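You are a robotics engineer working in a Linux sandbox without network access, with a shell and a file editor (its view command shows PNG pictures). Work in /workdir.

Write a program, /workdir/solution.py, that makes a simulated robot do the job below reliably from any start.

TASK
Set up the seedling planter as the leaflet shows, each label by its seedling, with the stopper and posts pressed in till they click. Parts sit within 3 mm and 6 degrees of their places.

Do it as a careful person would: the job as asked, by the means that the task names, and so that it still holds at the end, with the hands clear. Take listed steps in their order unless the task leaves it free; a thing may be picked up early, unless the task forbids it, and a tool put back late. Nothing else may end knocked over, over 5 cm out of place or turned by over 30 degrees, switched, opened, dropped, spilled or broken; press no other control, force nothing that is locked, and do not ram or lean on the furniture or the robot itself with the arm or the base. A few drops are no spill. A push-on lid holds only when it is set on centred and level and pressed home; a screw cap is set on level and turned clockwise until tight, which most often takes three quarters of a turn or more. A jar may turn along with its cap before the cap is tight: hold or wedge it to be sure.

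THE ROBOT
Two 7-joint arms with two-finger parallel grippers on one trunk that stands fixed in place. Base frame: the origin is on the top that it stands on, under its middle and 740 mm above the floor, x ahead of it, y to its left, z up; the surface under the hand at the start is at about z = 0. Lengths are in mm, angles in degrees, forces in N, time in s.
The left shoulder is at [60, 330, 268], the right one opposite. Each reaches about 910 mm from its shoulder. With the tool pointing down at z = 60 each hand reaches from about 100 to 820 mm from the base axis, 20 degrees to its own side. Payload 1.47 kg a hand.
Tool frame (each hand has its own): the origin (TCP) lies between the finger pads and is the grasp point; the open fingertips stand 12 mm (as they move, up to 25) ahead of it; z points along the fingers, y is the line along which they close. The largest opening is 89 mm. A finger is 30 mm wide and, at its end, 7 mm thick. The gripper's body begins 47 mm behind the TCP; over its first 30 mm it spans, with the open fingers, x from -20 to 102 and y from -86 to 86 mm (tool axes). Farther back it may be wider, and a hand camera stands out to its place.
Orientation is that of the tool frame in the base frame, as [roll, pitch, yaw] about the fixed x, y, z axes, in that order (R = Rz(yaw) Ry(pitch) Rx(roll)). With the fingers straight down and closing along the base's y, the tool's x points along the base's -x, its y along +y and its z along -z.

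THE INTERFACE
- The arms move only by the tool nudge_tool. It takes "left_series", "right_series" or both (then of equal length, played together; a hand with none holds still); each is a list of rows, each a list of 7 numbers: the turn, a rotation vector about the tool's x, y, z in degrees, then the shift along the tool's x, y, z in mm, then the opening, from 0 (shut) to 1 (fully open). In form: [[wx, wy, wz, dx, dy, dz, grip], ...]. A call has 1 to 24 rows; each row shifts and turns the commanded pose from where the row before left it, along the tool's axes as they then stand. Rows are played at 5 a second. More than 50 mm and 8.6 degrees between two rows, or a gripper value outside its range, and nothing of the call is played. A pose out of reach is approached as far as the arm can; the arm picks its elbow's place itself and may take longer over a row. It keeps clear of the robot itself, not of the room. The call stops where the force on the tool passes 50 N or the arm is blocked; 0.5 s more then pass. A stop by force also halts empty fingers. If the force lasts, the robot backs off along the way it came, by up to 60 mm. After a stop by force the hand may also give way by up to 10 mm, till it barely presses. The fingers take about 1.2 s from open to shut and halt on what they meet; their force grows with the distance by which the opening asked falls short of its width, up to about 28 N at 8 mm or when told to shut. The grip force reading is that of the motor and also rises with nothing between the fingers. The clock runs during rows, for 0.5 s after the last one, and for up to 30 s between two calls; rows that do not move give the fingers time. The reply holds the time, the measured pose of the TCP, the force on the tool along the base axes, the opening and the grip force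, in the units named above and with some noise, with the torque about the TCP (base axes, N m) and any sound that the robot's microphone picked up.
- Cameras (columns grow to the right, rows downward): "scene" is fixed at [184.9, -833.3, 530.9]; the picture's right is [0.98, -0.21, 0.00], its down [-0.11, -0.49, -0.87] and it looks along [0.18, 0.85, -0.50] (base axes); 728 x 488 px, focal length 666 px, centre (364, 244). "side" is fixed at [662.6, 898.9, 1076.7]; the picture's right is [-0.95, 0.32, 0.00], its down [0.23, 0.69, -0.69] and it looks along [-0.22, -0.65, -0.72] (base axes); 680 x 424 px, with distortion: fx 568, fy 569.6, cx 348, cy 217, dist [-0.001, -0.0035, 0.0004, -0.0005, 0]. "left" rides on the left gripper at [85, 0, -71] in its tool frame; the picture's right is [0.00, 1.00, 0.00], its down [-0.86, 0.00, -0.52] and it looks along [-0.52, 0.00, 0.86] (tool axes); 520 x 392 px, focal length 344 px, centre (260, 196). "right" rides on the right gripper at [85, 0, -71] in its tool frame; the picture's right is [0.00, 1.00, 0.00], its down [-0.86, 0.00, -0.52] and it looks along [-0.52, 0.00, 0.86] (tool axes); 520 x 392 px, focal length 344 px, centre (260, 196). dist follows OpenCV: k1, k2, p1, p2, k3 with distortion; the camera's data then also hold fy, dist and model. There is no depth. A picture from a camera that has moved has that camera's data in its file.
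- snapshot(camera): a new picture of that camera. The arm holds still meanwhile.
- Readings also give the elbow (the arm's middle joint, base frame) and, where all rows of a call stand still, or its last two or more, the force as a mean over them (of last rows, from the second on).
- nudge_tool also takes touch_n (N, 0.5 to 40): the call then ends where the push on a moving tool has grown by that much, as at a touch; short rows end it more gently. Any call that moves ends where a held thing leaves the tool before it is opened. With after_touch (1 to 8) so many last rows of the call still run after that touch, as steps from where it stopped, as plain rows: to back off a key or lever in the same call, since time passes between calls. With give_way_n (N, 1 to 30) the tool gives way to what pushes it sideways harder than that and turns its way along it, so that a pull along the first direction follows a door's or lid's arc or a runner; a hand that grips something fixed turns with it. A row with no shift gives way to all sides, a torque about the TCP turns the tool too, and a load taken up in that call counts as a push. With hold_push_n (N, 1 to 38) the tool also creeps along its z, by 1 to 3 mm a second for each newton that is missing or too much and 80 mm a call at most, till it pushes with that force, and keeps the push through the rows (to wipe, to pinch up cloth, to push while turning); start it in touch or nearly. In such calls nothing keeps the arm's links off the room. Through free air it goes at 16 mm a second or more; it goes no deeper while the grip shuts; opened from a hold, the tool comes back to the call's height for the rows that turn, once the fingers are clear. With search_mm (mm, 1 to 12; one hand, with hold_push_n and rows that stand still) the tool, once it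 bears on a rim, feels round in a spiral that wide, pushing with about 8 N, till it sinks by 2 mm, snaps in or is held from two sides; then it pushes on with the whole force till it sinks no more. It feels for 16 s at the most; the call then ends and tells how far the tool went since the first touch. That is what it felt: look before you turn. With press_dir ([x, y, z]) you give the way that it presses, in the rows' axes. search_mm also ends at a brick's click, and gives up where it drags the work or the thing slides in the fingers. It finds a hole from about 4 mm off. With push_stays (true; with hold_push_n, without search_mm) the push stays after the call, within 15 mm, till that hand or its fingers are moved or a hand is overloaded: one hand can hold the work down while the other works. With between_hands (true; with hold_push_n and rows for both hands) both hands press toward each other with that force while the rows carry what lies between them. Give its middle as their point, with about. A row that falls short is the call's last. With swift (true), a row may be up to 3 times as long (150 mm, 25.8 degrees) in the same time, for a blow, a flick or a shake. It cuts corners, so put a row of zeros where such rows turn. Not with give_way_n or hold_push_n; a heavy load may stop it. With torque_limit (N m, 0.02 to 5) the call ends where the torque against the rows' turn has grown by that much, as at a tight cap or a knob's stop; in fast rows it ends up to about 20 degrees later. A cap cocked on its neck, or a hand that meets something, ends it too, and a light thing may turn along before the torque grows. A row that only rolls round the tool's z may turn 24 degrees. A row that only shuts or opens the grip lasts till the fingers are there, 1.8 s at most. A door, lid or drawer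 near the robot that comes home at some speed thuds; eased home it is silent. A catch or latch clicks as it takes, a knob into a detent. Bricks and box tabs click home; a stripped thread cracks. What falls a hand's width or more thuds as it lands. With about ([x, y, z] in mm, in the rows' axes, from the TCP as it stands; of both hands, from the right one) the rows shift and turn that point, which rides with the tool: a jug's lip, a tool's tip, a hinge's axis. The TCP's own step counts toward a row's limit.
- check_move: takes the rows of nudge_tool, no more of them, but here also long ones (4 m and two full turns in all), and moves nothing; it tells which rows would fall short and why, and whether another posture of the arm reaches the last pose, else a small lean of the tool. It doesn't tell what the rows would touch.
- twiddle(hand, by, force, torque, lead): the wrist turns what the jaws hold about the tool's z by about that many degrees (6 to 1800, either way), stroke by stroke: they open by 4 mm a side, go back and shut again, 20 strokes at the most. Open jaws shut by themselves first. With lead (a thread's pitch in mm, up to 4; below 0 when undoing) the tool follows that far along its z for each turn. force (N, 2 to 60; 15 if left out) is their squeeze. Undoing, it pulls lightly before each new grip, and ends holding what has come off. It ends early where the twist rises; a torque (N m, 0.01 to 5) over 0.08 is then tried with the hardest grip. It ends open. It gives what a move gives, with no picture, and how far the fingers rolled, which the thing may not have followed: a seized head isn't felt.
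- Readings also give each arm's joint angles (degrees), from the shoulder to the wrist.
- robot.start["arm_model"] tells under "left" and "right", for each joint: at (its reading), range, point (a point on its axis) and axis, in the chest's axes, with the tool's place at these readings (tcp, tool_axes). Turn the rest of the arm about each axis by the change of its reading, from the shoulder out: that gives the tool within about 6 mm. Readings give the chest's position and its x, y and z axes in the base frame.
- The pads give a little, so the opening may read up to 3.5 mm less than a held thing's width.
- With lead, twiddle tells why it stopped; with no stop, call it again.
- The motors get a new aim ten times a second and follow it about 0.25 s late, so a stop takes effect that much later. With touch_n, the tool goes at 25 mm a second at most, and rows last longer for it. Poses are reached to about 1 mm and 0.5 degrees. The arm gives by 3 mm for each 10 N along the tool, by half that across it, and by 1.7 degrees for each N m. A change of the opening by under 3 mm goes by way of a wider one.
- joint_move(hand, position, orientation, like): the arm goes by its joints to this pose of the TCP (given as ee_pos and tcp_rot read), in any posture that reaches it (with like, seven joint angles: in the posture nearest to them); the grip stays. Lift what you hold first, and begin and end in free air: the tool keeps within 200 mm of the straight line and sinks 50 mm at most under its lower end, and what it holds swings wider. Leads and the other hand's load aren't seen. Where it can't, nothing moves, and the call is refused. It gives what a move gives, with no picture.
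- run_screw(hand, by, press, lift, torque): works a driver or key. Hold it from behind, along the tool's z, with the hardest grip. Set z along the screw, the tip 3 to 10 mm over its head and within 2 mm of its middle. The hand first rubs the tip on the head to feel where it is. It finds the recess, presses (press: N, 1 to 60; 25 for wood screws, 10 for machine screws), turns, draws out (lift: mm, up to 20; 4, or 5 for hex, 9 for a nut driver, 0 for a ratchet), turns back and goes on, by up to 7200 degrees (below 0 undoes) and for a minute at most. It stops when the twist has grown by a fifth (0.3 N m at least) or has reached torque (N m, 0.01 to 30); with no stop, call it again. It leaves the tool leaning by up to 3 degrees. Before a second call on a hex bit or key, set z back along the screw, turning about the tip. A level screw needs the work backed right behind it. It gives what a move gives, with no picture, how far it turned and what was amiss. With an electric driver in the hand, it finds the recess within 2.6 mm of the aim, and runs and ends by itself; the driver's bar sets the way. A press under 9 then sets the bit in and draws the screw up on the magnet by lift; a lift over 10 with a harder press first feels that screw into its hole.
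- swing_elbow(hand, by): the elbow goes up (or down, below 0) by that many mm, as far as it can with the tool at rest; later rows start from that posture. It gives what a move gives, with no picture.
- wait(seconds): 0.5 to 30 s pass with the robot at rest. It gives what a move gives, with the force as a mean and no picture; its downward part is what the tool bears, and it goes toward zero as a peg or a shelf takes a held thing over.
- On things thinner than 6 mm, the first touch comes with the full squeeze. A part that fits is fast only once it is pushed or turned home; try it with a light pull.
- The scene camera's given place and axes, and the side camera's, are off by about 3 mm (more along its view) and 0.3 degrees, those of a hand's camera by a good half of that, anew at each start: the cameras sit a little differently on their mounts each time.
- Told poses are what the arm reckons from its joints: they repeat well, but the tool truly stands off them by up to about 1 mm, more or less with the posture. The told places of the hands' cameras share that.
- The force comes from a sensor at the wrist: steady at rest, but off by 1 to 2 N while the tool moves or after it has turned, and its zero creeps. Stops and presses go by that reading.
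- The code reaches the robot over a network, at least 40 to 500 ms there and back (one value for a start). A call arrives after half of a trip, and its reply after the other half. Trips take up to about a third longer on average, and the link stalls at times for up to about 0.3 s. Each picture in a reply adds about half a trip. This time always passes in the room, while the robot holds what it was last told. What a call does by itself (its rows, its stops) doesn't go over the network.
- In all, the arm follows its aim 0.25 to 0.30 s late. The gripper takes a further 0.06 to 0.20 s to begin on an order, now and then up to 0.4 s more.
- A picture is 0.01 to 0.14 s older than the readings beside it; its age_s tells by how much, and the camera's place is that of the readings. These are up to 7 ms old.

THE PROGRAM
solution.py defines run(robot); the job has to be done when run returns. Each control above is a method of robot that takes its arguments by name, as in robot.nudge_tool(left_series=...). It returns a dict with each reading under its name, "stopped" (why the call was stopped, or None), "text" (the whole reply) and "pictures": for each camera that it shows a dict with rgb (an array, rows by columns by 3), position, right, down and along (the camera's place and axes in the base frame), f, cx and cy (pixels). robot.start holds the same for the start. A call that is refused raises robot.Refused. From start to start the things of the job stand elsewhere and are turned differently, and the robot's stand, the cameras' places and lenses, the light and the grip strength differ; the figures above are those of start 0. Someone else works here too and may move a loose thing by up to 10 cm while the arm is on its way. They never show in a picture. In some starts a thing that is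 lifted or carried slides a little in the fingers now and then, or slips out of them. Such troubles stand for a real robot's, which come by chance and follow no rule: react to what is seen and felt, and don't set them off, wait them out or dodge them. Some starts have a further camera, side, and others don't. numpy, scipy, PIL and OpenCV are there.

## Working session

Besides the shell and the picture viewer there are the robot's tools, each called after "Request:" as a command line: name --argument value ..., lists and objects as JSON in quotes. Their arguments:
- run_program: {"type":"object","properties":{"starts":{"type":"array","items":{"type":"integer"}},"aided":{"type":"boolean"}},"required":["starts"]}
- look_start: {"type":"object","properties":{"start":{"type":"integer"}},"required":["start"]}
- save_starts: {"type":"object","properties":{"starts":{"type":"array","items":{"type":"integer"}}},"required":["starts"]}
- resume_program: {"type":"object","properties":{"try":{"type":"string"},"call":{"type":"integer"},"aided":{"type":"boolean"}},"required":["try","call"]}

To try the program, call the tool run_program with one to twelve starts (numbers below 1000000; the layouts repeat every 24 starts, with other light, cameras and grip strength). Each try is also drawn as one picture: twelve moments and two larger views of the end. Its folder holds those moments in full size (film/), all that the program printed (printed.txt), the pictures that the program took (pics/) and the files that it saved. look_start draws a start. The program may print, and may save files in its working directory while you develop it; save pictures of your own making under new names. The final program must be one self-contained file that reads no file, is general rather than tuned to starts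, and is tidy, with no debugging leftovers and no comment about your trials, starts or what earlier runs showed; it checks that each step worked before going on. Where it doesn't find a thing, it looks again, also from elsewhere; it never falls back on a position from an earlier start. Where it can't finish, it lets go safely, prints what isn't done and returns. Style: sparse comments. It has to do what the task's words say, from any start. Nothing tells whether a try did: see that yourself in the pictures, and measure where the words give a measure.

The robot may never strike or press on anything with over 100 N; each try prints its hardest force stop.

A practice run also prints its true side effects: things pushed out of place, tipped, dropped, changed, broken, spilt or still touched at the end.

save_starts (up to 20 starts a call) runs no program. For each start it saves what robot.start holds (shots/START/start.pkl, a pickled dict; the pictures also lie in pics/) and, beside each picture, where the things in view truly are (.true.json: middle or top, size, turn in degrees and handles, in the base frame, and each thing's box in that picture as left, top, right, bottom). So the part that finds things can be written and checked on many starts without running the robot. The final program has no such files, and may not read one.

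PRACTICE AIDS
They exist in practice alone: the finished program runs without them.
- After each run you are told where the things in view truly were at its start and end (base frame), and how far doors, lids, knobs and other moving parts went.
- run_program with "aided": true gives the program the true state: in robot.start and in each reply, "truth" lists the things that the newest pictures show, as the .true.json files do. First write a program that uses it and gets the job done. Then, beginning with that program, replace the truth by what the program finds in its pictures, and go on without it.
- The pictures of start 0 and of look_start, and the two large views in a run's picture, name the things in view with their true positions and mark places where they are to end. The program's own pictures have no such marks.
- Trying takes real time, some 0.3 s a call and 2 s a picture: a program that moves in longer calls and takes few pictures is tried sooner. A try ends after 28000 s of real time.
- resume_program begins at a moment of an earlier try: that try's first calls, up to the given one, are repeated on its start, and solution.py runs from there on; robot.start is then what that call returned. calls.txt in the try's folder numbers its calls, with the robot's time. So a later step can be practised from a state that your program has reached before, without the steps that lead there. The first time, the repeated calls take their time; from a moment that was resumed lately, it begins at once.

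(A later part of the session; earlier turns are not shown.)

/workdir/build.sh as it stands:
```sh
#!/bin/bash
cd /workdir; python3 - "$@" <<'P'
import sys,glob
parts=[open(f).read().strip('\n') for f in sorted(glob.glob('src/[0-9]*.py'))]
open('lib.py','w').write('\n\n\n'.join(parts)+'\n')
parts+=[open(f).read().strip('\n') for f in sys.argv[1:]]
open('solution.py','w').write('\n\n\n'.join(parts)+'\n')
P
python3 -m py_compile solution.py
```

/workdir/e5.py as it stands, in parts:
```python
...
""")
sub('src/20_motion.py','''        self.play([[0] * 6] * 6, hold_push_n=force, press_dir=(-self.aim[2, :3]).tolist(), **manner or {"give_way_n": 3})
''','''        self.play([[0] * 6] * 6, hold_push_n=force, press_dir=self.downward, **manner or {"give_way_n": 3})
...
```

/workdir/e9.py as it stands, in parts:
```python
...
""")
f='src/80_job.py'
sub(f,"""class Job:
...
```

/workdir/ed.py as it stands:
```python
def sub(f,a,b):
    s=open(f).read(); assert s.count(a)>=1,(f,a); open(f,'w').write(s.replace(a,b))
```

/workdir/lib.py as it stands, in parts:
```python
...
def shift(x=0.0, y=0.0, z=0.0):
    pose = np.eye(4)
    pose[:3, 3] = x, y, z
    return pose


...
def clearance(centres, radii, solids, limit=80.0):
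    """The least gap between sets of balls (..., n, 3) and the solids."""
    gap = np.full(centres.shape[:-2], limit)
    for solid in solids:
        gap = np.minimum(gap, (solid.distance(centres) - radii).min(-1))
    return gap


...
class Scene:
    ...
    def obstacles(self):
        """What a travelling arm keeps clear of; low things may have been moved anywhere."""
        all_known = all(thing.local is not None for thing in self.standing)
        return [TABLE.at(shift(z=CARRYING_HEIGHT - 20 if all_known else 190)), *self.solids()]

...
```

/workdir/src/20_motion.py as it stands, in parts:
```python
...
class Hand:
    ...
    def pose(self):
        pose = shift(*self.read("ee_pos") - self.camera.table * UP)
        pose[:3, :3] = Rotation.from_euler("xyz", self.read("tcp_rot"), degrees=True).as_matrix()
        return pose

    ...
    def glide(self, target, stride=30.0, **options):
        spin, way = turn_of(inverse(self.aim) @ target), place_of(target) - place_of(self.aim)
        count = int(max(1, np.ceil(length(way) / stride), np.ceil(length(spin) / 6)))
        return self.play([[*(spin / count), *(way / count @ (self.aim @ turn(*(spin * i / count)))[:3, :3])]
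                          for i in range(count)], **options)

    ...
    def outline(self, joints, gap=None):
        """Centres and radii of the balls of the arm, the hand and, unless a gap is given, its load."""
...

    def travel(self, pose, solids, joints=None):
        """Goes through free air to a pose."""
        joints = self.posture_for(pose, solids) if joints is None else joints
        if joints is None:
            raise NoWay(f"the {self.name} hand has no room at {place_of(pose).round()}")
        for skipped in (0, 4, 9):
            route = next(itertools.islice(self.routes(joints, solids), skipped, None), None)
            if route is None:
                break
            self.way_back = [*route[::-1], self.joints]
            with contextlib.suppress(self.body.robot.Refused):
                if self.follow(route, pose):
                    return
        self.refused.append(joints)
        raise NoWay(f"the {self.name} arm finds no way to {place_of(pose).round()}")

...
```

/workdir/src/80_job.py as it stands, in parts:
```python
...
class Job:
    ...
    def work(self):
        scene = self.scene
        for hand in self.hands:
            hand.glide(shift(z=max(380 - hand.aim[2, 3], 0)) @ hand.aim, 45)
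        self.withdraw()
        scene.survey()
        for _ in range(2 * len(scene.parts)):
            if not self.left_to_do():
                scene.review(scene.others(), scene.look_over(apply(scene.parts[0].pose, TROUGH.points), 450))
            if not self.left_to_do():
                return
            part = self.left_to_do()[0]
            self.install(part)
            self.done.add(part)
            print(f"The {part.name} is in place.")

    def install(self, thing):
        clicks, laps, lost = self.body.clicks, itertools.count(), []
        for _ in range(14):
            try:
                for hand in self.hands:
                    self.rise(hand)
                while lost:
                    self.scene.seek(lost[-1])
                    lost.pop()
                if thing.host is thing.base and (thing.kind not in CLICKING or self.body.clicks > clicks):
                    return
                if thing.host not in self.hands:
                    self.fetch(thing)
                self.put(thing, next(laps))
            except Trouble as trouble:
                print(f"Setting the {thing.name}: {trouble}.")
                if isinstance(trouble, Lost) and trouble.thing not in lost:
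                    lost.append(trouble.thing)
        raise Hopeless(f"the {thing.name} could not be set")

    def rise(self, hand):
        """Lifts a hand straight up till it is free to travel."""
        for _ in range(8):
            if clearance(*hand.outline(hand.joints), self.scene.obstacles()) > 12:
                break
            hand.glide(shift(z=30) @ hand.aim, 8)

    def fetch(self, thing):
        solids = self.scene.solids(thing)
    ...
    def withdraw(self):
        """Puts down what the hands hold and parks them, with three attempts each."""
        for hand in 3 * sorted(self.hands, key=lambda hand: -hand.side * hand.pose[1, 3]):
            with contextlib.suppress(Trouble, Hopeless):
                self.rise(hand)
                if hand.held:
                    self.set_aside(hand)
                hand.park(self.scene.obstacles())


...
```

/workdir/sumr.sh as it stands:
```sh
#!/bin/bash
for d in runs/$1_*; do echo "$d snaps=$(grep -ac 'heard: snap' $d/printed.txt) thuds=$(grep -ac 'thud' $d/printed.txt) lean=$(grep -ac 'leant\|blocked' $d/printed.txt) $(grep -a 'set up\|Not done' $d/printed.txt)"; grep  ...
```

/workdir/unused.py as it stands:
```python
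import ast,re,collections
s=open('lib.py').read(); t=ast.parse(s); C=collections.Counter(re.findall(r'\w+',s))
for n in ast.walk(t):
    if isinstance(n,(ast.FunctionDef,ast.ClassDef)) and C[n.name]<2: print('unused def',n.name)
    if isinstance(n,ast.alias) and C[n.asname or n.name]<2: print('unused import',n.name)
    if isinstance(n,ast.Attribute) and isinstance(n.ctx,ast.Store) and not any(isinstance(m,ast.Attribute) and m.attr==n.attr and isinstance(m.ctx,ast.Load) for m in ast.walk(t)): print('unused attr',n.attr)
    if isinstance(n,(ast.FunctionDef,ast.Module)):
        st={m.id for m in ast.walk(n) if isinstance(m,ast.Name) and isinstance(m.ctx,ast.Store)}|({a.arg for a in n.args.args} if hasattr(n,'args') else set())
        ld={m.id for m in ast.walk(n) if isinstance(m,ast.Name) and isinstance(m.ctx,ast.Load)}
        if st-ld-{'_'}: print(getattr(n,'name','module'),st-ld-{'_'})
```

```bash
cd /workdir && ./sumr.sh 026; grep -a -n "SWING\|ASIDE" runs/026_*/printed.txt; sed -n '/SWING light/,$p' runs/026_start193/printed.txt | grep -av "# .* wait\|^PIC\| 1x\[" | awk '!/fitted BAR/ || $(NF-1)>0.4' | cut -c1-220 | head -30
```

```text
runs/026_start130 snaps=2 thuds=0 lean=0 The planter is set up.
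Setting the deck: the deck was laid down for a better grip.
runs/026_start133 snaps=2 thuds=1 lean=0 The planter is set up.
Setting the deck: the deck slipped out.
Setting the deck: the deck slipped out.
Setting the post: it does not go in.
Setting the post: it does not go in.
Setting the light bar: the light bar was laid down for a better grip.
runs/026_start136 snaps=2 thuds=0 lean=0 The planter is set up.
Setting the deck: the deck was laid down for a better grip.
Setting the light bar: the light bar was laid down for a better grip.
runs/026_start193 snaps=2 thuds=0 lean=0 Not done: light bar.
Setting the deck: the deck was laid down for a better grip.
Setting the light bar: the light bar was laid down for a better grip.
Setting the light bar: the trough is not where it was.
Stopping: the trough cannot be found.
runs/026_start130/printed.txt:146:SWING deck 0 -30.0 30
runs/026_start130/printed.txt:169:ASIDE any
runs/026_start130/printed.txt:386:SWING none light bar
runs/026_start133/printed.txt:146:SWING deck 0 -30.0 31
runs/026_start133/printed.txt:504:SWING light bar 0 -30.0 30
runs/026_start133/printed.txt:527:ASIDE any
runs/026_start136/printed.txt:146:SWING deck 0 -30.0 30
runs/026_start136/printed.txt:169:ASIDE hanging only
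runs/026_start136/printed.txt:387:SWING light bar -30 -5.0 36
runs/026_start136/printed.txt:397:ASIDE any
runs/026_start193/printed.txt:145:SWING deck -15 -16.0 31
runs/026_start193/printed.txt:168:ASIDE hanging only
runs/026_start193/printed.txt:368:SWING light bar 0 -33.0 33
runs/026_start193/printed.txt:391:ASIDE any
SWING light bar 0 -33.0 33
  # 476.2 nudge r 6x[  0.  -33.   -0.   10.   -0.   -6.9] g0  -> [178.0, 85.0, 32.9] [-179.7, 32.6, 87.5] F[0.5, -0.2, 0.1] T[0.16, 0.09, 0.02] o44.2/25.6  
  # 478.6 nudge r 13x[  -0.    -0.    -0.   -70.8   -0.1 -109. ] g0  -> [178.2, 86.0, 106.3] [-179.9, 33.3, 87.5] F[0.1, 0.5, -2.0] T[-0.12, 0.01, 0.03] o44.2/25.5  ['right hand out of reach, approached as far as the arm
  # 480.6 nudge r 6x[ -0.1  33.3  -0.1 -27.9  -0.4 -44.8] g0  -> [177.7, 73.6, 158.3] [-179.8, -0.2, 87.7] F[-0.1, -0.1, -2.0] T[0.0, -0.01, 0.01] o44.2/24.9  
FIT 103 fitted BAR [46] 2 [-0.1  0.1 -1.1] [-0.  11.7 -0.1] 0.68 68
FIT 104 fitted BAR [46] 2 [-1.9  0.2 -0.4] [-0.2  5.2 -0. ] 0.93 94
FIT 105 fitted BAR [46] 2 [-1.9  0.2 -0.4] [-0.2 -0.8 -0. ] 0.93 94
FIT 106 fitted BAR [46] 2 [-0.7  0.2 -1. ] [-0.1 -6.7 -0.1] 0.85 86
  # 484.3 nudge r 5x[  0.   0.   0.  -0.  -0. -20.] g0  -> [177.2, 74.0, 178.4] [-179.8, -0.2, 87.7] F[0.0, 0.1, -1.8] T[-0.01, 0.0, 0.0] o44.2/25.0  
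ASIDE any
PLAN 107 BAR right c4 g1 w44 r42 t0 right c4 g1 w44 r80 t0
  # 498.8 joint r [ 405.5 -141.3  158.7]  -> [405.1, -140.7, 159.4] [-178.9, 14.1, 44.2] F[-1.3, 5.5, -2.6] T[0.07, 0.09, -0.04] o44.2/25.4 [ 47.   1. -17. 126.  -2.  67. -13.] 
  # 500.9 joint r [ 408.8 -440.5  163.8]  -> [408.8, -439.4, 164.1] [-179.7, 29.3, -0.2] F[2.3, 6.7, -1.8] T[0.09, 0.08, -0.13] o44.2/25.6 [-12.   8.  -1. 118.  -6.  83. -11.] 
  # 502.0 nudge r 24x[-0.1  0.  -0.2 46.4  0.8 82.7] g0 {'touch_n': 3} -> [408.7, -439.9, 164.0] [-179.6, 29.4, -0.6] F[0.6, 4.7, -2.4] T[0.15, -0.04, -0.19] o44.2/26.3  ["stopped in row 2 (right hand): the force on the 
  # 507.8 nudge r 17x[   0.    -0.     0.   -64.3   -0.2 -114.1] g55  -> [408.4, -441.1, 294.8] [-179.5, 29.3, 0.1] F[-0.2, 0.0, -0.1] T[0.0, -0.03, 0.0] o55.7/0.1  
Setting the light bar: the light bar was laid down for a better grip.
  # 510.9 joint r [ 485.2 -390.6  343. ]  -> [485.3, -390.8, 343.0] [-179.8, -7.8, 30.2] F[-1.1, 0.8, -0.7] T[-0.1, -0.2, -0.07] o88.3/0.1 [ -9. -14.  -2. 115.   5.  74. -42.] 
  # 514.9 joint r [ 449.1 -525.2  343. ]  -> [449.3, -525.5, 342.8] [-180.0, -8.0, -60.0] F[-0.9, 0.7, -0.8] T[-0.09, -0.15, -0.03] o88.3/0.0 [-24. -14.   0. 114.  -5.  73.  37.] 
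  # 520.6 joint r [ 350.6 -354.5  343. ]  -> [350.6, -354.1, 343.8] [-179.8, -8.1, 119.8] F[-0.1, 0.3, 0.5] T[-0.04, -0.03, -0.07] o88.3/0.0 [  -9.  -32.   -1.  126.    6.   91. -129.] 
SEARCH 108 light bar [47, 48, 49] 1.21 [ 405. -433.   81.] 6 8 ([406.0, -433.0, 81.0], -174.0, 8)
  # 527.5 joint r [ 371.2 -373.8  329.8]  -> [371.5, -374.2, 330.3] [-179.8, -8.1, 119.8] F[-0.6, 0.8, 0.6] T[-0.12, -0.09, -0.07] o88.3/0.0 [  -9.  -27.   -3.  125.    5.   88. -132.] 
  # 531.7 joint r [ 463.7 -398.6  329.8]  -> [463.9, -398.9, 330.0] [-179.8, -8.1, 30.1] F[-0.9, 0.3, -0.3] T[-0.01, -0.14, -0.06] o88.3/0.0 [-13. -18.   0. 120.   6.  72. -44.] 
  # 536.4 joint r [ 405.1 -500.2  329.8]  -> [405.2, -500.4, 330.1] [179.8, -8.1, -89.9] F[-0.9, 0.7, 0.0] T[-0.1, -0.14, -0.03] o88.3/0.0 [-23. -21.   1. 122.  -7.  76.  69.] 
SEARCH 109 light bar [50, 51, 52] 1.22 [ 405. -433.   82.] 6 8 ([406.0, -433.0, 81.0], -174.0, 8)
FIT 113 review LABEL_HOLDER [47, 48, 49] 1 [4.1 2.8 0.3] [-0.  -0.   1.6] 0.48 37
FIT 119 review SEEDLING [47, 48, 49] 1 [ 0.3  0.1 -0. ] [ 0.  0. -0.] 0.1 7
SEARCH 120 basil seedling [47, 48, 49] 0.58 [ 584. -331.   46.] 51 24 ([358.0, -498.0, 44.0], -135.0, 0)
FIT 121 review SEEDLING [47, 48, 49] 1 [-0.3  0.1  0. ] [ 0. -0.  0.] 0.03 2
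SEARCH 122 radish seedling [47, 48, 49] 0.48 [ 498. -194.   49.] 51 24 ([393.0, -502.0, 44.0], -41.0, 0)
FIT 126 review LABEL [47, 48, 49] 1 [-0.6  0.2 -0. ] [-0.  -0.   0.7] 0.04 3
```

```bash
cd /workdir && python3 - <<'P'
from ed import sub
sub('src/80_job.py','''    def rise(self, hand):
        """Lifts a hand straight up till it is free to travel."""
        for _ in range(8):
            if clearance(*hand.outline(hand.joints), self.scene.obstacles()) > 12:
                break
            hand.glide(shift(z=30) @ hand.aim, 8)

''','')
sub('src/80_job.py','''                for hand in self.hands:
                    self.rise(hand)
''','''                for hand in self.hands:
                    hand.rise(self.scene.obstacles())
''')
sub('src/80_job.py','''                self.rise(hand)
                if hand.held:''','''                if hand.held:''')
sub('src/20_motion.py','''    def travel(self, pose, solids, joints=None):
        """Goes through free air to a pose."""
''','''    def rise(self, solids):
        """Goes straight up till the hand and its load are free to travel."""
        for _ in range(8):
            centres, radii = self.outline(self.joints)
            if clearance(centres[3:], radii[3:], solids) > 12:
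                break
            self.glide(shift(z=30) @ self.aim, 8)

    def travel(self, pose, solids, joints=None):
        """Goes through free air to a pose."""
        self.rise(solids)
''')
P
cat src/10_kinematics.py | sed -n 1,75p; ./build.sh dev_log.py dev_swing.py && echo ok
```

```text
# ---------------------------------------------------------------- the robot's shape

FULL_GAP = 88.7
CAMERA_MOUNT = shift(85, 0, -70.6) @ turn(z=90) @ turn(x=-31.14)
STAND = [cylinder(45, 0, 95), Solid([-75, -28, 85], [58, 28, 130]),
         cylinder(18, 0, 1000).at(shift(z=100) @ turn(y=-14))]
TABLE = block(3000, 3000, -100, 0)
WALL, SILL = Solid([785, -1000, 0], [1100, 1000, 1000]), Solid([715, -1000, 400], [1100, 1000, 530])


def fingertip(gap):
    """How far the fingertips stand ahead of the TCP: the fingers swing on links."""
    return np.sqrt(55 ** 2 - (gap / 2 - 8.9) ** 2) - 30


def finger_solids(gap):
    tip, half = fingertip(gap), gap / 2
    one = [Solid([-15, half, tip - 40], [15, half + 7, tip]),
           Solid([-16.5, half, tip - 42], [16.5, half + 12.5, tip - 9]),
           Solid([-16.5, half, tip - 75], [16.5, half + 19, tip - 38])]
    return one + [solid.at(turn(z=180)) for solid in one]


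def hand_balls(gap):
    """Balls (x, y, z, radius) in the tool frame that outline the hand and its camera."""
    tip, half = fingertip(gap), gap / 2
    across = (-15, -7.5, 0, 7.5, 15)
    finger = np.vstack([grid(across, (half, half + 3.5, half + 7), [tip], [0]),
                        grid((-16, 0, 16), [half + 12.5], (tip - 10, tip - 25), [0]),
                        grid((-16, 16), [half], (tip - 12, tip - 25, tip - 38), [0]),
                        grid((-8, 8), [half + 10], [tip - 46], [9]),
                        grid((-6, 6), [half + 23], [tip - 59], [8]),
                        grid((-6, 6), [43 + 0.385 * gap], [-42 - 0.1 * gap - 0.0019 * gap ** 2], [9])])
    body = np.vstack([grid((-18, 0, 18), (-39, -20, 0, 20, 39), [-61], [14]),
                      grid([0], (-20, 20), (-90, -125), [39]),
                      grid([-44], (-8, 8), (-93, -108), [17]),
                      [[0, 0, -165, 48], [93, 0, -83, 21], [65, 0, -102, 10], [48, 0, -112, 10]]])
    return np.vstack([finger, finger * [1, -1, 1, 1], body])


class Arm:
    """Kinematics of one arm; all methods work on many postures at once."""

    def __init__(self, model, chest):
        self.rest = np.array(model["at"])
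        self.low, self.high = np.array(model["range"]).T
        self.points = apply(chest, model["point"])
        axes = np.array(model["axis"]) @ chest[:3, :3].T
        self.axes = axes / length(axes)[:, None]
        self.cross = np.array([np.cross(np.eye(3), axis) for axis in self.axes])
        tool = shift(*model["tcp"])
        tool[:3, :3] = Rotation.from_matrix(np.array(model["tool_axes"]).T).as_matrix()
        self.tool = chest @ tool
        self.shoulder = self.points[0]
        x, y, z = self.shoulder
        self.column = [cylinder(66, 0, 12, x, y), cylinder(50, 0, z, x, y), block(25, 25, 0, 50, x - 75, y)]
        upper, elbow, wrist, flange = self.points[[2, 3, 4, 6]]
        knee = wrist + self.axes[4] * ((elbow - wrist) @ self.axes[4])
        heel = flange - 97 * self.tool[:3, 2]
        hub = self.shoulder + 70 * self.axes[1] * np.sign(np.cross(UP, wrist - self.shoulder) @ self.axes[1])
        links = [(1, self.shoulder, 85), (1, hub, 70), (2, (self.shoulder + upper) / 2, 65), (2, upper, 60)]
        links += [(3, elbow, 80), *((3, knee + (wrist - knee) * s, 55) for s in (0.2, 0.4, 0.6, 0.8))]
        links += [(4, wrist, 68), (5, heel, 50), (5, (heel + flange) / 2, 45)]
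        self.ball_link, self.ball_centre, self.ball_radius = (np.array(column) for column in zip(*links))

    def links(self, joints):
        angle = np.radians(np.asarray(joints) - self.rest)[..., None, None]
        spin = np.eye(3) + np.sin(angle) * self.cross + (1 - np.cos(angle)) * (self.cross @ self.cross)
        moves = np.zeros(spin.shape[:-2] + (4, 4))
        moves[..., :3, :3] = spin
        moves[..., :3, 3] = self.points - (spin @ self.points[..., None])[..., 0]
        moves[..., 3, 3] = 1
        for i in range(1, 7):
            moves[..., i, :, :] = moves[..., i - 1, :, :] @ moves[..., i, :, :]
        return moves
ok
```

```bash
cd /workdir && python3 - <<'P'
from ed import sub
sub('src/20_motion.py','''            if clearance(centres[3:], radii[3:], solids) > 12:
                break
            self.glide(shift(z=30) @ self.aim, 8)
''','''            if clearance(centres[3:], radii[3:], solids) > 12 or self.glide(shift(z=30) @ self.aim, 8):
                break
''')
P
./build.sh dev_log.py dev_swing.py && echo ok
```

```text
ok
```

Request:
run_program --starts '[193,133,136,138]' --aided true

```text
start 193: the program ran to its end; ended at 591 s after 339 calls; force stops 0; side effects: none; picture: runs/027_start193/film.png
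truly, at the start (base frame, mm): planter trough middle [335.0, 97.0, 38.0], turned -93.0 degrees; planter deck middle [260.0, 404.0, 11.0], turned -1.0 degrees; net cup middle [462.0, -43.0, 26.0], turned 104.0 degrees; basil seedling middle [362.0, -228.0, 44.0], turned 126.0 degrees; basil label middle [545.0, -284.0, 26.0], turned -61.0 degrees; net cup middle [459.0, 53.0, 26.0], turned -58.0 degrees; radish seedling middle [390.0, -303.0, 44.0], turned 160.0 degrees; radish label middle [468.0, -144.0, 26.0], turned -61.0 degrees; net cup middle [151.0, -187.0, 26.0], turned 167.0 degrees; squash seedling middle [235.0, -168.0, 44.0], turned -125.0 degrees; squash label middle [506.0, -214.0, 26.0], turned -61.0 degrees; grow light bar middle [177.0, 74.0, 10.0], turned -92.0 degrees; filler stopper middle [238.0, 537.0, 12.0], turned 47.0 degrees; lamp post middle [395.0, 525.0, 95.0], turned -106.0 degrees; lamp post middle [458.0, 508.0, 95.0], turned -106.0 degrees; label holder middle [506.0, -214.0, 9.0], turned -61.0 degrees
truly, at the end (base frame, mm): planter trough middle [335.0, 97.0, 38.0], turned -93.0 degrees; planter deck middle [335.0, 98.0, 69.0], turned -93.0 degrees; net cup middle [462.0, -43.0, 26.0], turned 104.0 degrees; basil seedling middle [362.0, -228.0, 44.0], turned 126.0 degrees; basil label middle [545.0, -284.0, 26.0], turned -61.0 degrees; net cup middle [459.0, 53.0, 26.0], turned -58.0 degrees; radish seedling middle [390.0, -303.0, 44.0], turned 160.0 degrees; radish label middle [468.0, -144.0, 26.0], turned -61.0 degrees; net cup middle [151.0, -187.0, 26.0], turned 167.0 degrees; squash seedling middle [235.0, -168.0, 44.0], turned -125.0 degrees; squash label middle [506.0, -214.0, 26.0], turned -61.0 degrees; grow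 light bar middle [335.0, 98.0, 233.0], turned -93.0 degrees; filler stopper middle [238.0, 537.0, 12.0], turned 47.0 degrees; lamp post middle [343.0, 254.0, 151.0], turned 177.0 degrees; lamp post middle [326.0, -60.0, 151.0], turned -138.0 degrees

start 133: the program ran to its end; ended at 596 s after 346 calls; force stops 0; side effects: none; picture: runs/027_start133/film.png
truly, at the start (base frame, mm): planter trough middle [410.0, 13.0, 38.0], turned 100.0 degrees; planter deck middle [428.0, 275.0, 11.0], turned -2.0 degrees; net cup middle [329.0, -311.0, 26.0], turned -20.0 degrees; basil seedling middle [169.0, -315.0, 44.0], turned -24.0 degrees; basil label middle [461.0, -387.0, 26.0], turned -95.0 degrees; net cup middle [169.0, -228.0, 26.0], turned 82.0 degrees; radish seedling middle [345.0, -412.0, 44.0], turned 162.0 degrees; radish label middle [476.0, -227.0, 26.0], turned -95.0 degrees; net cup middle [242.0, -378.0, 26.0], turned -105.0 degrees; squash seedling middle [254.0, -287.0, 44.0], turned 5.0 degrees; squash label middle [468.0, -307.0, 26.0], turned -95.0 degrees; grow light bar middle [145.0, 77.0, 10.0], turned -71.0 degrees; filler stopper middle [263.0, 456.0, 12.0], turned 82.0 degrees; lamp post middle [439.0, 422.0, 95.0], turned -98.0 degrees; lamp post middle [503.0, 413.0, 95.0], turned -98.0 degrees; leaflet middle [643.0, -118.0, 133.0], turned -97.0 degrees
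truly, at the end (base frame, mm): planter trough middle [411.0, 11.0, 38.0], turned 101.0 degrees; planter deck middle [411.0, 11.0, 69.0], turned 101.0 degrees; net cup middle [329.0, -311.0, 26.0], turned -20.0 degrees; basil seedling middle [169.0, -315.0, 44.0], turned -24.0 degrees; basil label middle [461.0, -387.0, 26.0], turned -95.0 degrees; net cup middle [169.0, -228.0, 26.0], turned 82.0 degrees; radish seedling middle [345.0, -412.0, 44.0], turned 162.0 degrees; radish label middle [476.0, -227.0, 26.0], turned -95.0 degrees; net cup middle [242.0, -378.0, 26.0], turned -105.0 degrees; squash seedling middle [254.0, -287.0, 44.0], turned 5.0 degrees; squash label middle [468.0, -307.0, 26.0], turned -95.0 degrees; grow light bar middle [410.0, 12.0, 233.0], turned -79.0 degrees; filler stopper middle [263.0, 456.0, 12.0], turned 82.0 degrees; lamp post middle [440.0, -143.0, 151.0], turned -122.0 degrees; lamp post middle [382.0, 166.0, 151.0], turned -109.0 degrees

start 136: the program ran to its end; ended at 627 s after 368 calls; force stops 0; side effects: none; picture: runs/027_start136/film.png
truly, at the start (base frame, mm): planter trough middle [332.0, 203.0, 38.0], turned -92.0 degrees; planter deck middle [493.0, 280.0, 11.0], turned -92.0 degrees; net cup middle [258.0, -86.0, 26.0], turned -56.0 degrees; basil seedling middle [343.0, -149.0, 44.0], turned -170.0 degrees; basil label middle [508.0, -102.0, 26.0], turned -104.0 degrees; net cup middle [165.0, -75.0, 26.0], turned -162.0 degrees; radish seedling middle [419.0, -218.0, 44.0], turned 110.0 degrees; radish label middle [547.0, 53.0, 26.0], turned -104.0 degrees; net cup middle [86.0, 105.0, 26.0], turned 108.0 degrees; squash seedling middle [443.0, -81.0, 44.0], turned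 -69.0 degrees; squash label middle [528.0, -24.0, 26.0], turned -104.0 degrees; grow light bar middle [217.0, 232.0, 10.0], turned 93.0 degrees; filler stopper middle [288.0, 639.0, 12.0], turned -179.0 degrees; lamp post middle [301.0, 464.0, 95.0], turned -99.0 degrees; lamp post middle [365.0, 454.0, 95.0], turned -99.0 degrees; label holder middle [528.0, -24.0, 9.0], turned -104.0 degrees
truly, at the end (base frame, mm): planter trough middle [332.0, 203.0, 38.0], turned -92.0 degrees; planter deck middle [333.0, 202.0, 69.0], turned -92.0 degrees; net cup middle [258.0, -86.0, 26.0], turned -56.0 degrees; basil seedling middle [343.0, -149.0, 44.0], turned -170.0 degrees; basil label middle [508.0, -102.0, 26.0], turned -104.0 degrees; net cup middle [165.0, -69.0, 26.0], turned -158.0 degrees; radish seedling middle [419.0, -218.0, 44.0], turned 110.0 degrees; radish label middle [547.0, 53.0, 26.0], turned -104.0 degrees; net cup middle [86.0, 105.0, 26.0], turned 108.0 degrees; squash seedling middle [443.0, -81.0, 44.0], turned -69.0 degrees; squash label middle [528.0, -24.0, 26.0], turned -104.0 degrees; grow light bar middle [333.0, 203.0, 233.0], turned 88.0 degrees; filler stopper middle [288.0, 639.0, 12.0], turned -179.0 degrees; lamp post middle [336.0, 360.0, 151.0], turned -122.0 degrees; lamp post middle [328.0, 46.0, 151.0], turned -122.0 degrees

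start 138: the program ran to its end; ended at 512 s after 332 calls; force stops 0; side effects: none; picture: runs/027_start138/film.png
truly, at the start (base frame, mm): planter trough middle [405.0, -16.0, 38.0], turned -89.0 degrees; planter deck middle [320.0, 247.0, 11.0], turned 3.0 degrees; net cup middle [565.0, -378.0, 26.0], turned -69.0 degrees; basil seedling middle [255.0, -390.0, 44.0], turned -128.0 degrees; basil label middle [418.0, -434.0, 26.0], turned -88.0 degrees; net cup middle [263.0, -254.0, 26.0], turned 63.0 degrees; radish seedling middle [235.0, -484.0, 44.0], turned 116.0 degrees; radish label middle [412.0, -275.0, 26.0], turned -88.0 degrees; net cup middle [517.0, -208.0, 26.0], turned 66.0 degrees; squash seedling middle [353.0, -315.0, 44.0], turned -19.0 degrees; squash label middle [415.0, -355.0, 26.0], turned -88.0 degrees; grow light bar middle [234.0, -18.0, 10.0], turned 115.0 degrees; filler stopper middle [202.0, 398.0, 12.0], turned -2.0 degrees; lamp post middle [362.0, 401.0, 95.0], turned -90.0 degrees; lamp post middle [427.0, 400.0, 95.0], turned -90.0 degrees; label holder middle [415.0, -355.0, 9.0], turned -88.0 degrees
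truly, at the end (base frame, mm): planter trough middle [406.0, -16.0, 38.0], turned -89.0 degrees; planter deck middle [405.0, -17.0, 69.0], turned -89.0 degrees; net cup middle [565.0, -378.0, 26.0], turned -69.0 degrees; basil seedling middle [255.0, -390.0, 44.0], turned -128.0 degrees; basil label middle [418.0, -434.0, 26.0], turned -88.0 degrees; net cup middle [263.0, -254.0, 26.0], turned 63.0 degrees; radish seedling middle [235.0, -484.0, 44.0], turned 116.0 degrees; radish label middle [412.0, -275.0, 26.0], turned -88.0 degrees; net cup middle [517.0, -208.0, 26.0], turned 66.0 degrees; squash seedling middle [353.0, -315.0, 44.0], turned -19.0 degrees; squash label middle [415.0, -355.0, 26.0], turned -88.0 degrees; grow light bar middle [406.0, -15.0, 233.0], turned -90.0 degrees; filler stopper middle [202.0, 398.0, 12.0], turned -2.0 degrees; lamp post middle [404.0, 141.0, 151.0], turned -149.0 degrees; lamp post middle [407.0, -173.0, 151.0], turned -134.0 degrees
```

```bash
cd /workdir && ./sumr.sh 027; grep -a -n "SWING\|ASIDE" runs/027_*/printed.txt; sed -n '/ASIDE hang/,/laid down/p' runs/027_start136/printed.txt | grep -av "# .* wait\|^PIC\| 1x\[" | cut -c1-200 | head -14;  grep -a "SEARCH.* deck" runs/027_start136/printed.txt | tail -2
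```

```text
runs/027_start133 snaps=2 thuds=0 lean=0 The planter is set up.
Setting the deck: the deck slipped out.
Setting the light bar: the light bar was laid down for a better grip.
runs/027_start136 snaps=2 thuds=0 lean=0 The planter is set up.
Setting the deck: the deck was laid down for a better grip.
Setting the light bar: the light bar was laid down for a better grip.
runs/027_start138 snaps=2 thuds=0 lean=0 The planter is set up.
Setting the light bar: the light bar was laid down for a better grip.
Setting the light bar: the light bar slipped out.
runs/027_start193 snaps=2 thuds=0 lean=0 The planter is set up.
Setting the deck: the deck was laid down for a better grip.
Setting the light bar: the light bar was laid down for a better grip.
runs/027_start133/printed.txt:91:SWING deck 0 -30.0 31
runs/027_start133/printed.txt:322:SWING light bar 0 -30.0 30
runs/027_start133/printed.txt:345:ASIDE any
runs/027_start136/printed.txt:90:SWING deck 0 -30.0 30
runs/027_start136/printed.txt:113:ASIDE hanging only
runs/027_start136/printed.txt:337:SWING light bar -30 -5.0 37
runs/027_start136/printed.txt:347:ASIDE any
runs/027_start138/printed.txt:89:SWING none deck
runs/027_start138/printed.txt:232:SWING light bar 0 -31.0 31
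runs/027_start138/printed.txt:255:ASIDE hanging only
runs/027_start193/printed.txt:91:SWING deck -15 -16.0 31
runs/027_start193/printed.txt:114:ASIDE hanging only
runs/027_start193/printed.txt:327:SWING light bar 0 -33.0 33
runs/027_start193/printed.txt:350:ASIDE any
ASIDE hanging only
PLAN 34 DECK right c7 g1 w14 r57 t29 right c5 g1 w14 r42 t0
  # 150.2 nudge l 4x[ -0.  -0.  -0.   0.  -0. -30.] g0  -> [454.8, 281.2, 201.9] [-179.6, -0.1, -91.9] F[-0.1, 0.8, -1.6] T[-0.11, 0.02, 0.0] o13.9/28.6  
  # 151.8 nudge l 4x[ -0.  -0.  -0.   0.  -0. -30.] g0  -> [454.5, 281.2, 231.3] [-179.7, -0.1, -91.9] F[-0.3, 0.4, -1.9] T[-0.04, 0.0, 0.0] o13.9/27.6  
  # 154.9 joint l [ 269.2 -215.9  244.8]  -> [269.8, -214.7, 245.2] [179.9, 0.2, 135.1] F[-0.4, 0.7, -2.0] T[-0.08, -0.09, 0.01] o13.9/28.2 [  66.   22.    3.   86.   -1.   72. -155.] 
  # 161.2 nudge l 24x[ 0.   0.1  0.   0.1 -0.7 95.6] g0 {'touch_n': 3} -> [269.1, -216.2, 148.4] [179.8, 0.2, 135.1] F[0.4, -0.2, -1.6] T[0.04, 0.01, 0.0] o13.9/28.1  
  # 164.4 nudge l 24x[ 0.   0.1  0.  -0.1 -0.6 95.6] g0 {'touch_n': 3} -> [269.8, -215.5, 107.5] [-179.9, 0.3, 135.2] F[-0.5, -0.3, -1.6] T[0.07, -0.12, 0.0] o13.9/27.8  ["stopped in row 12 (left hand
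  # 169.4 nudge l 15x[   0.    -0.    -0.    -0.6   -0.2 -115. ] g25  -> [268.9, -216.0, 223.9] [180.0, -0.1, 135.1] F[-0.1, -0.4, -0.5] T[0.06, -0.01, 0.0] o25.7/0.1  
Setting the deck: the deck was laid down for a better grip.
SEARCH 35 deck [20, 21, 22] 1.4 [ 232. -231.   11.] 134 0 ([232.0, -231.0, 11.0], 135.0, 0)
SEARCH 36 deck [23, 24, 25] 1.42 [ 232. -231.   11.] 135 0 ([232.0, -231.0, 11.0], 135.0, 0)
```

```bash
cd /workdir && cp -r src src_bak12 && ./build.sh && awk 'length>120' solution.py; python3 unused.py; wc solution.py; grep -n "open(\|pickle\|truth\|dev " solution.py; cp solution.py solution_clean_v2.txt
```

```text
module {'total'}
likely_poses {'total'}
unused def run
fill {'total'}
ease_in {'self'}
press_home {'self'}
 1864 11598 95360 solution.py
```

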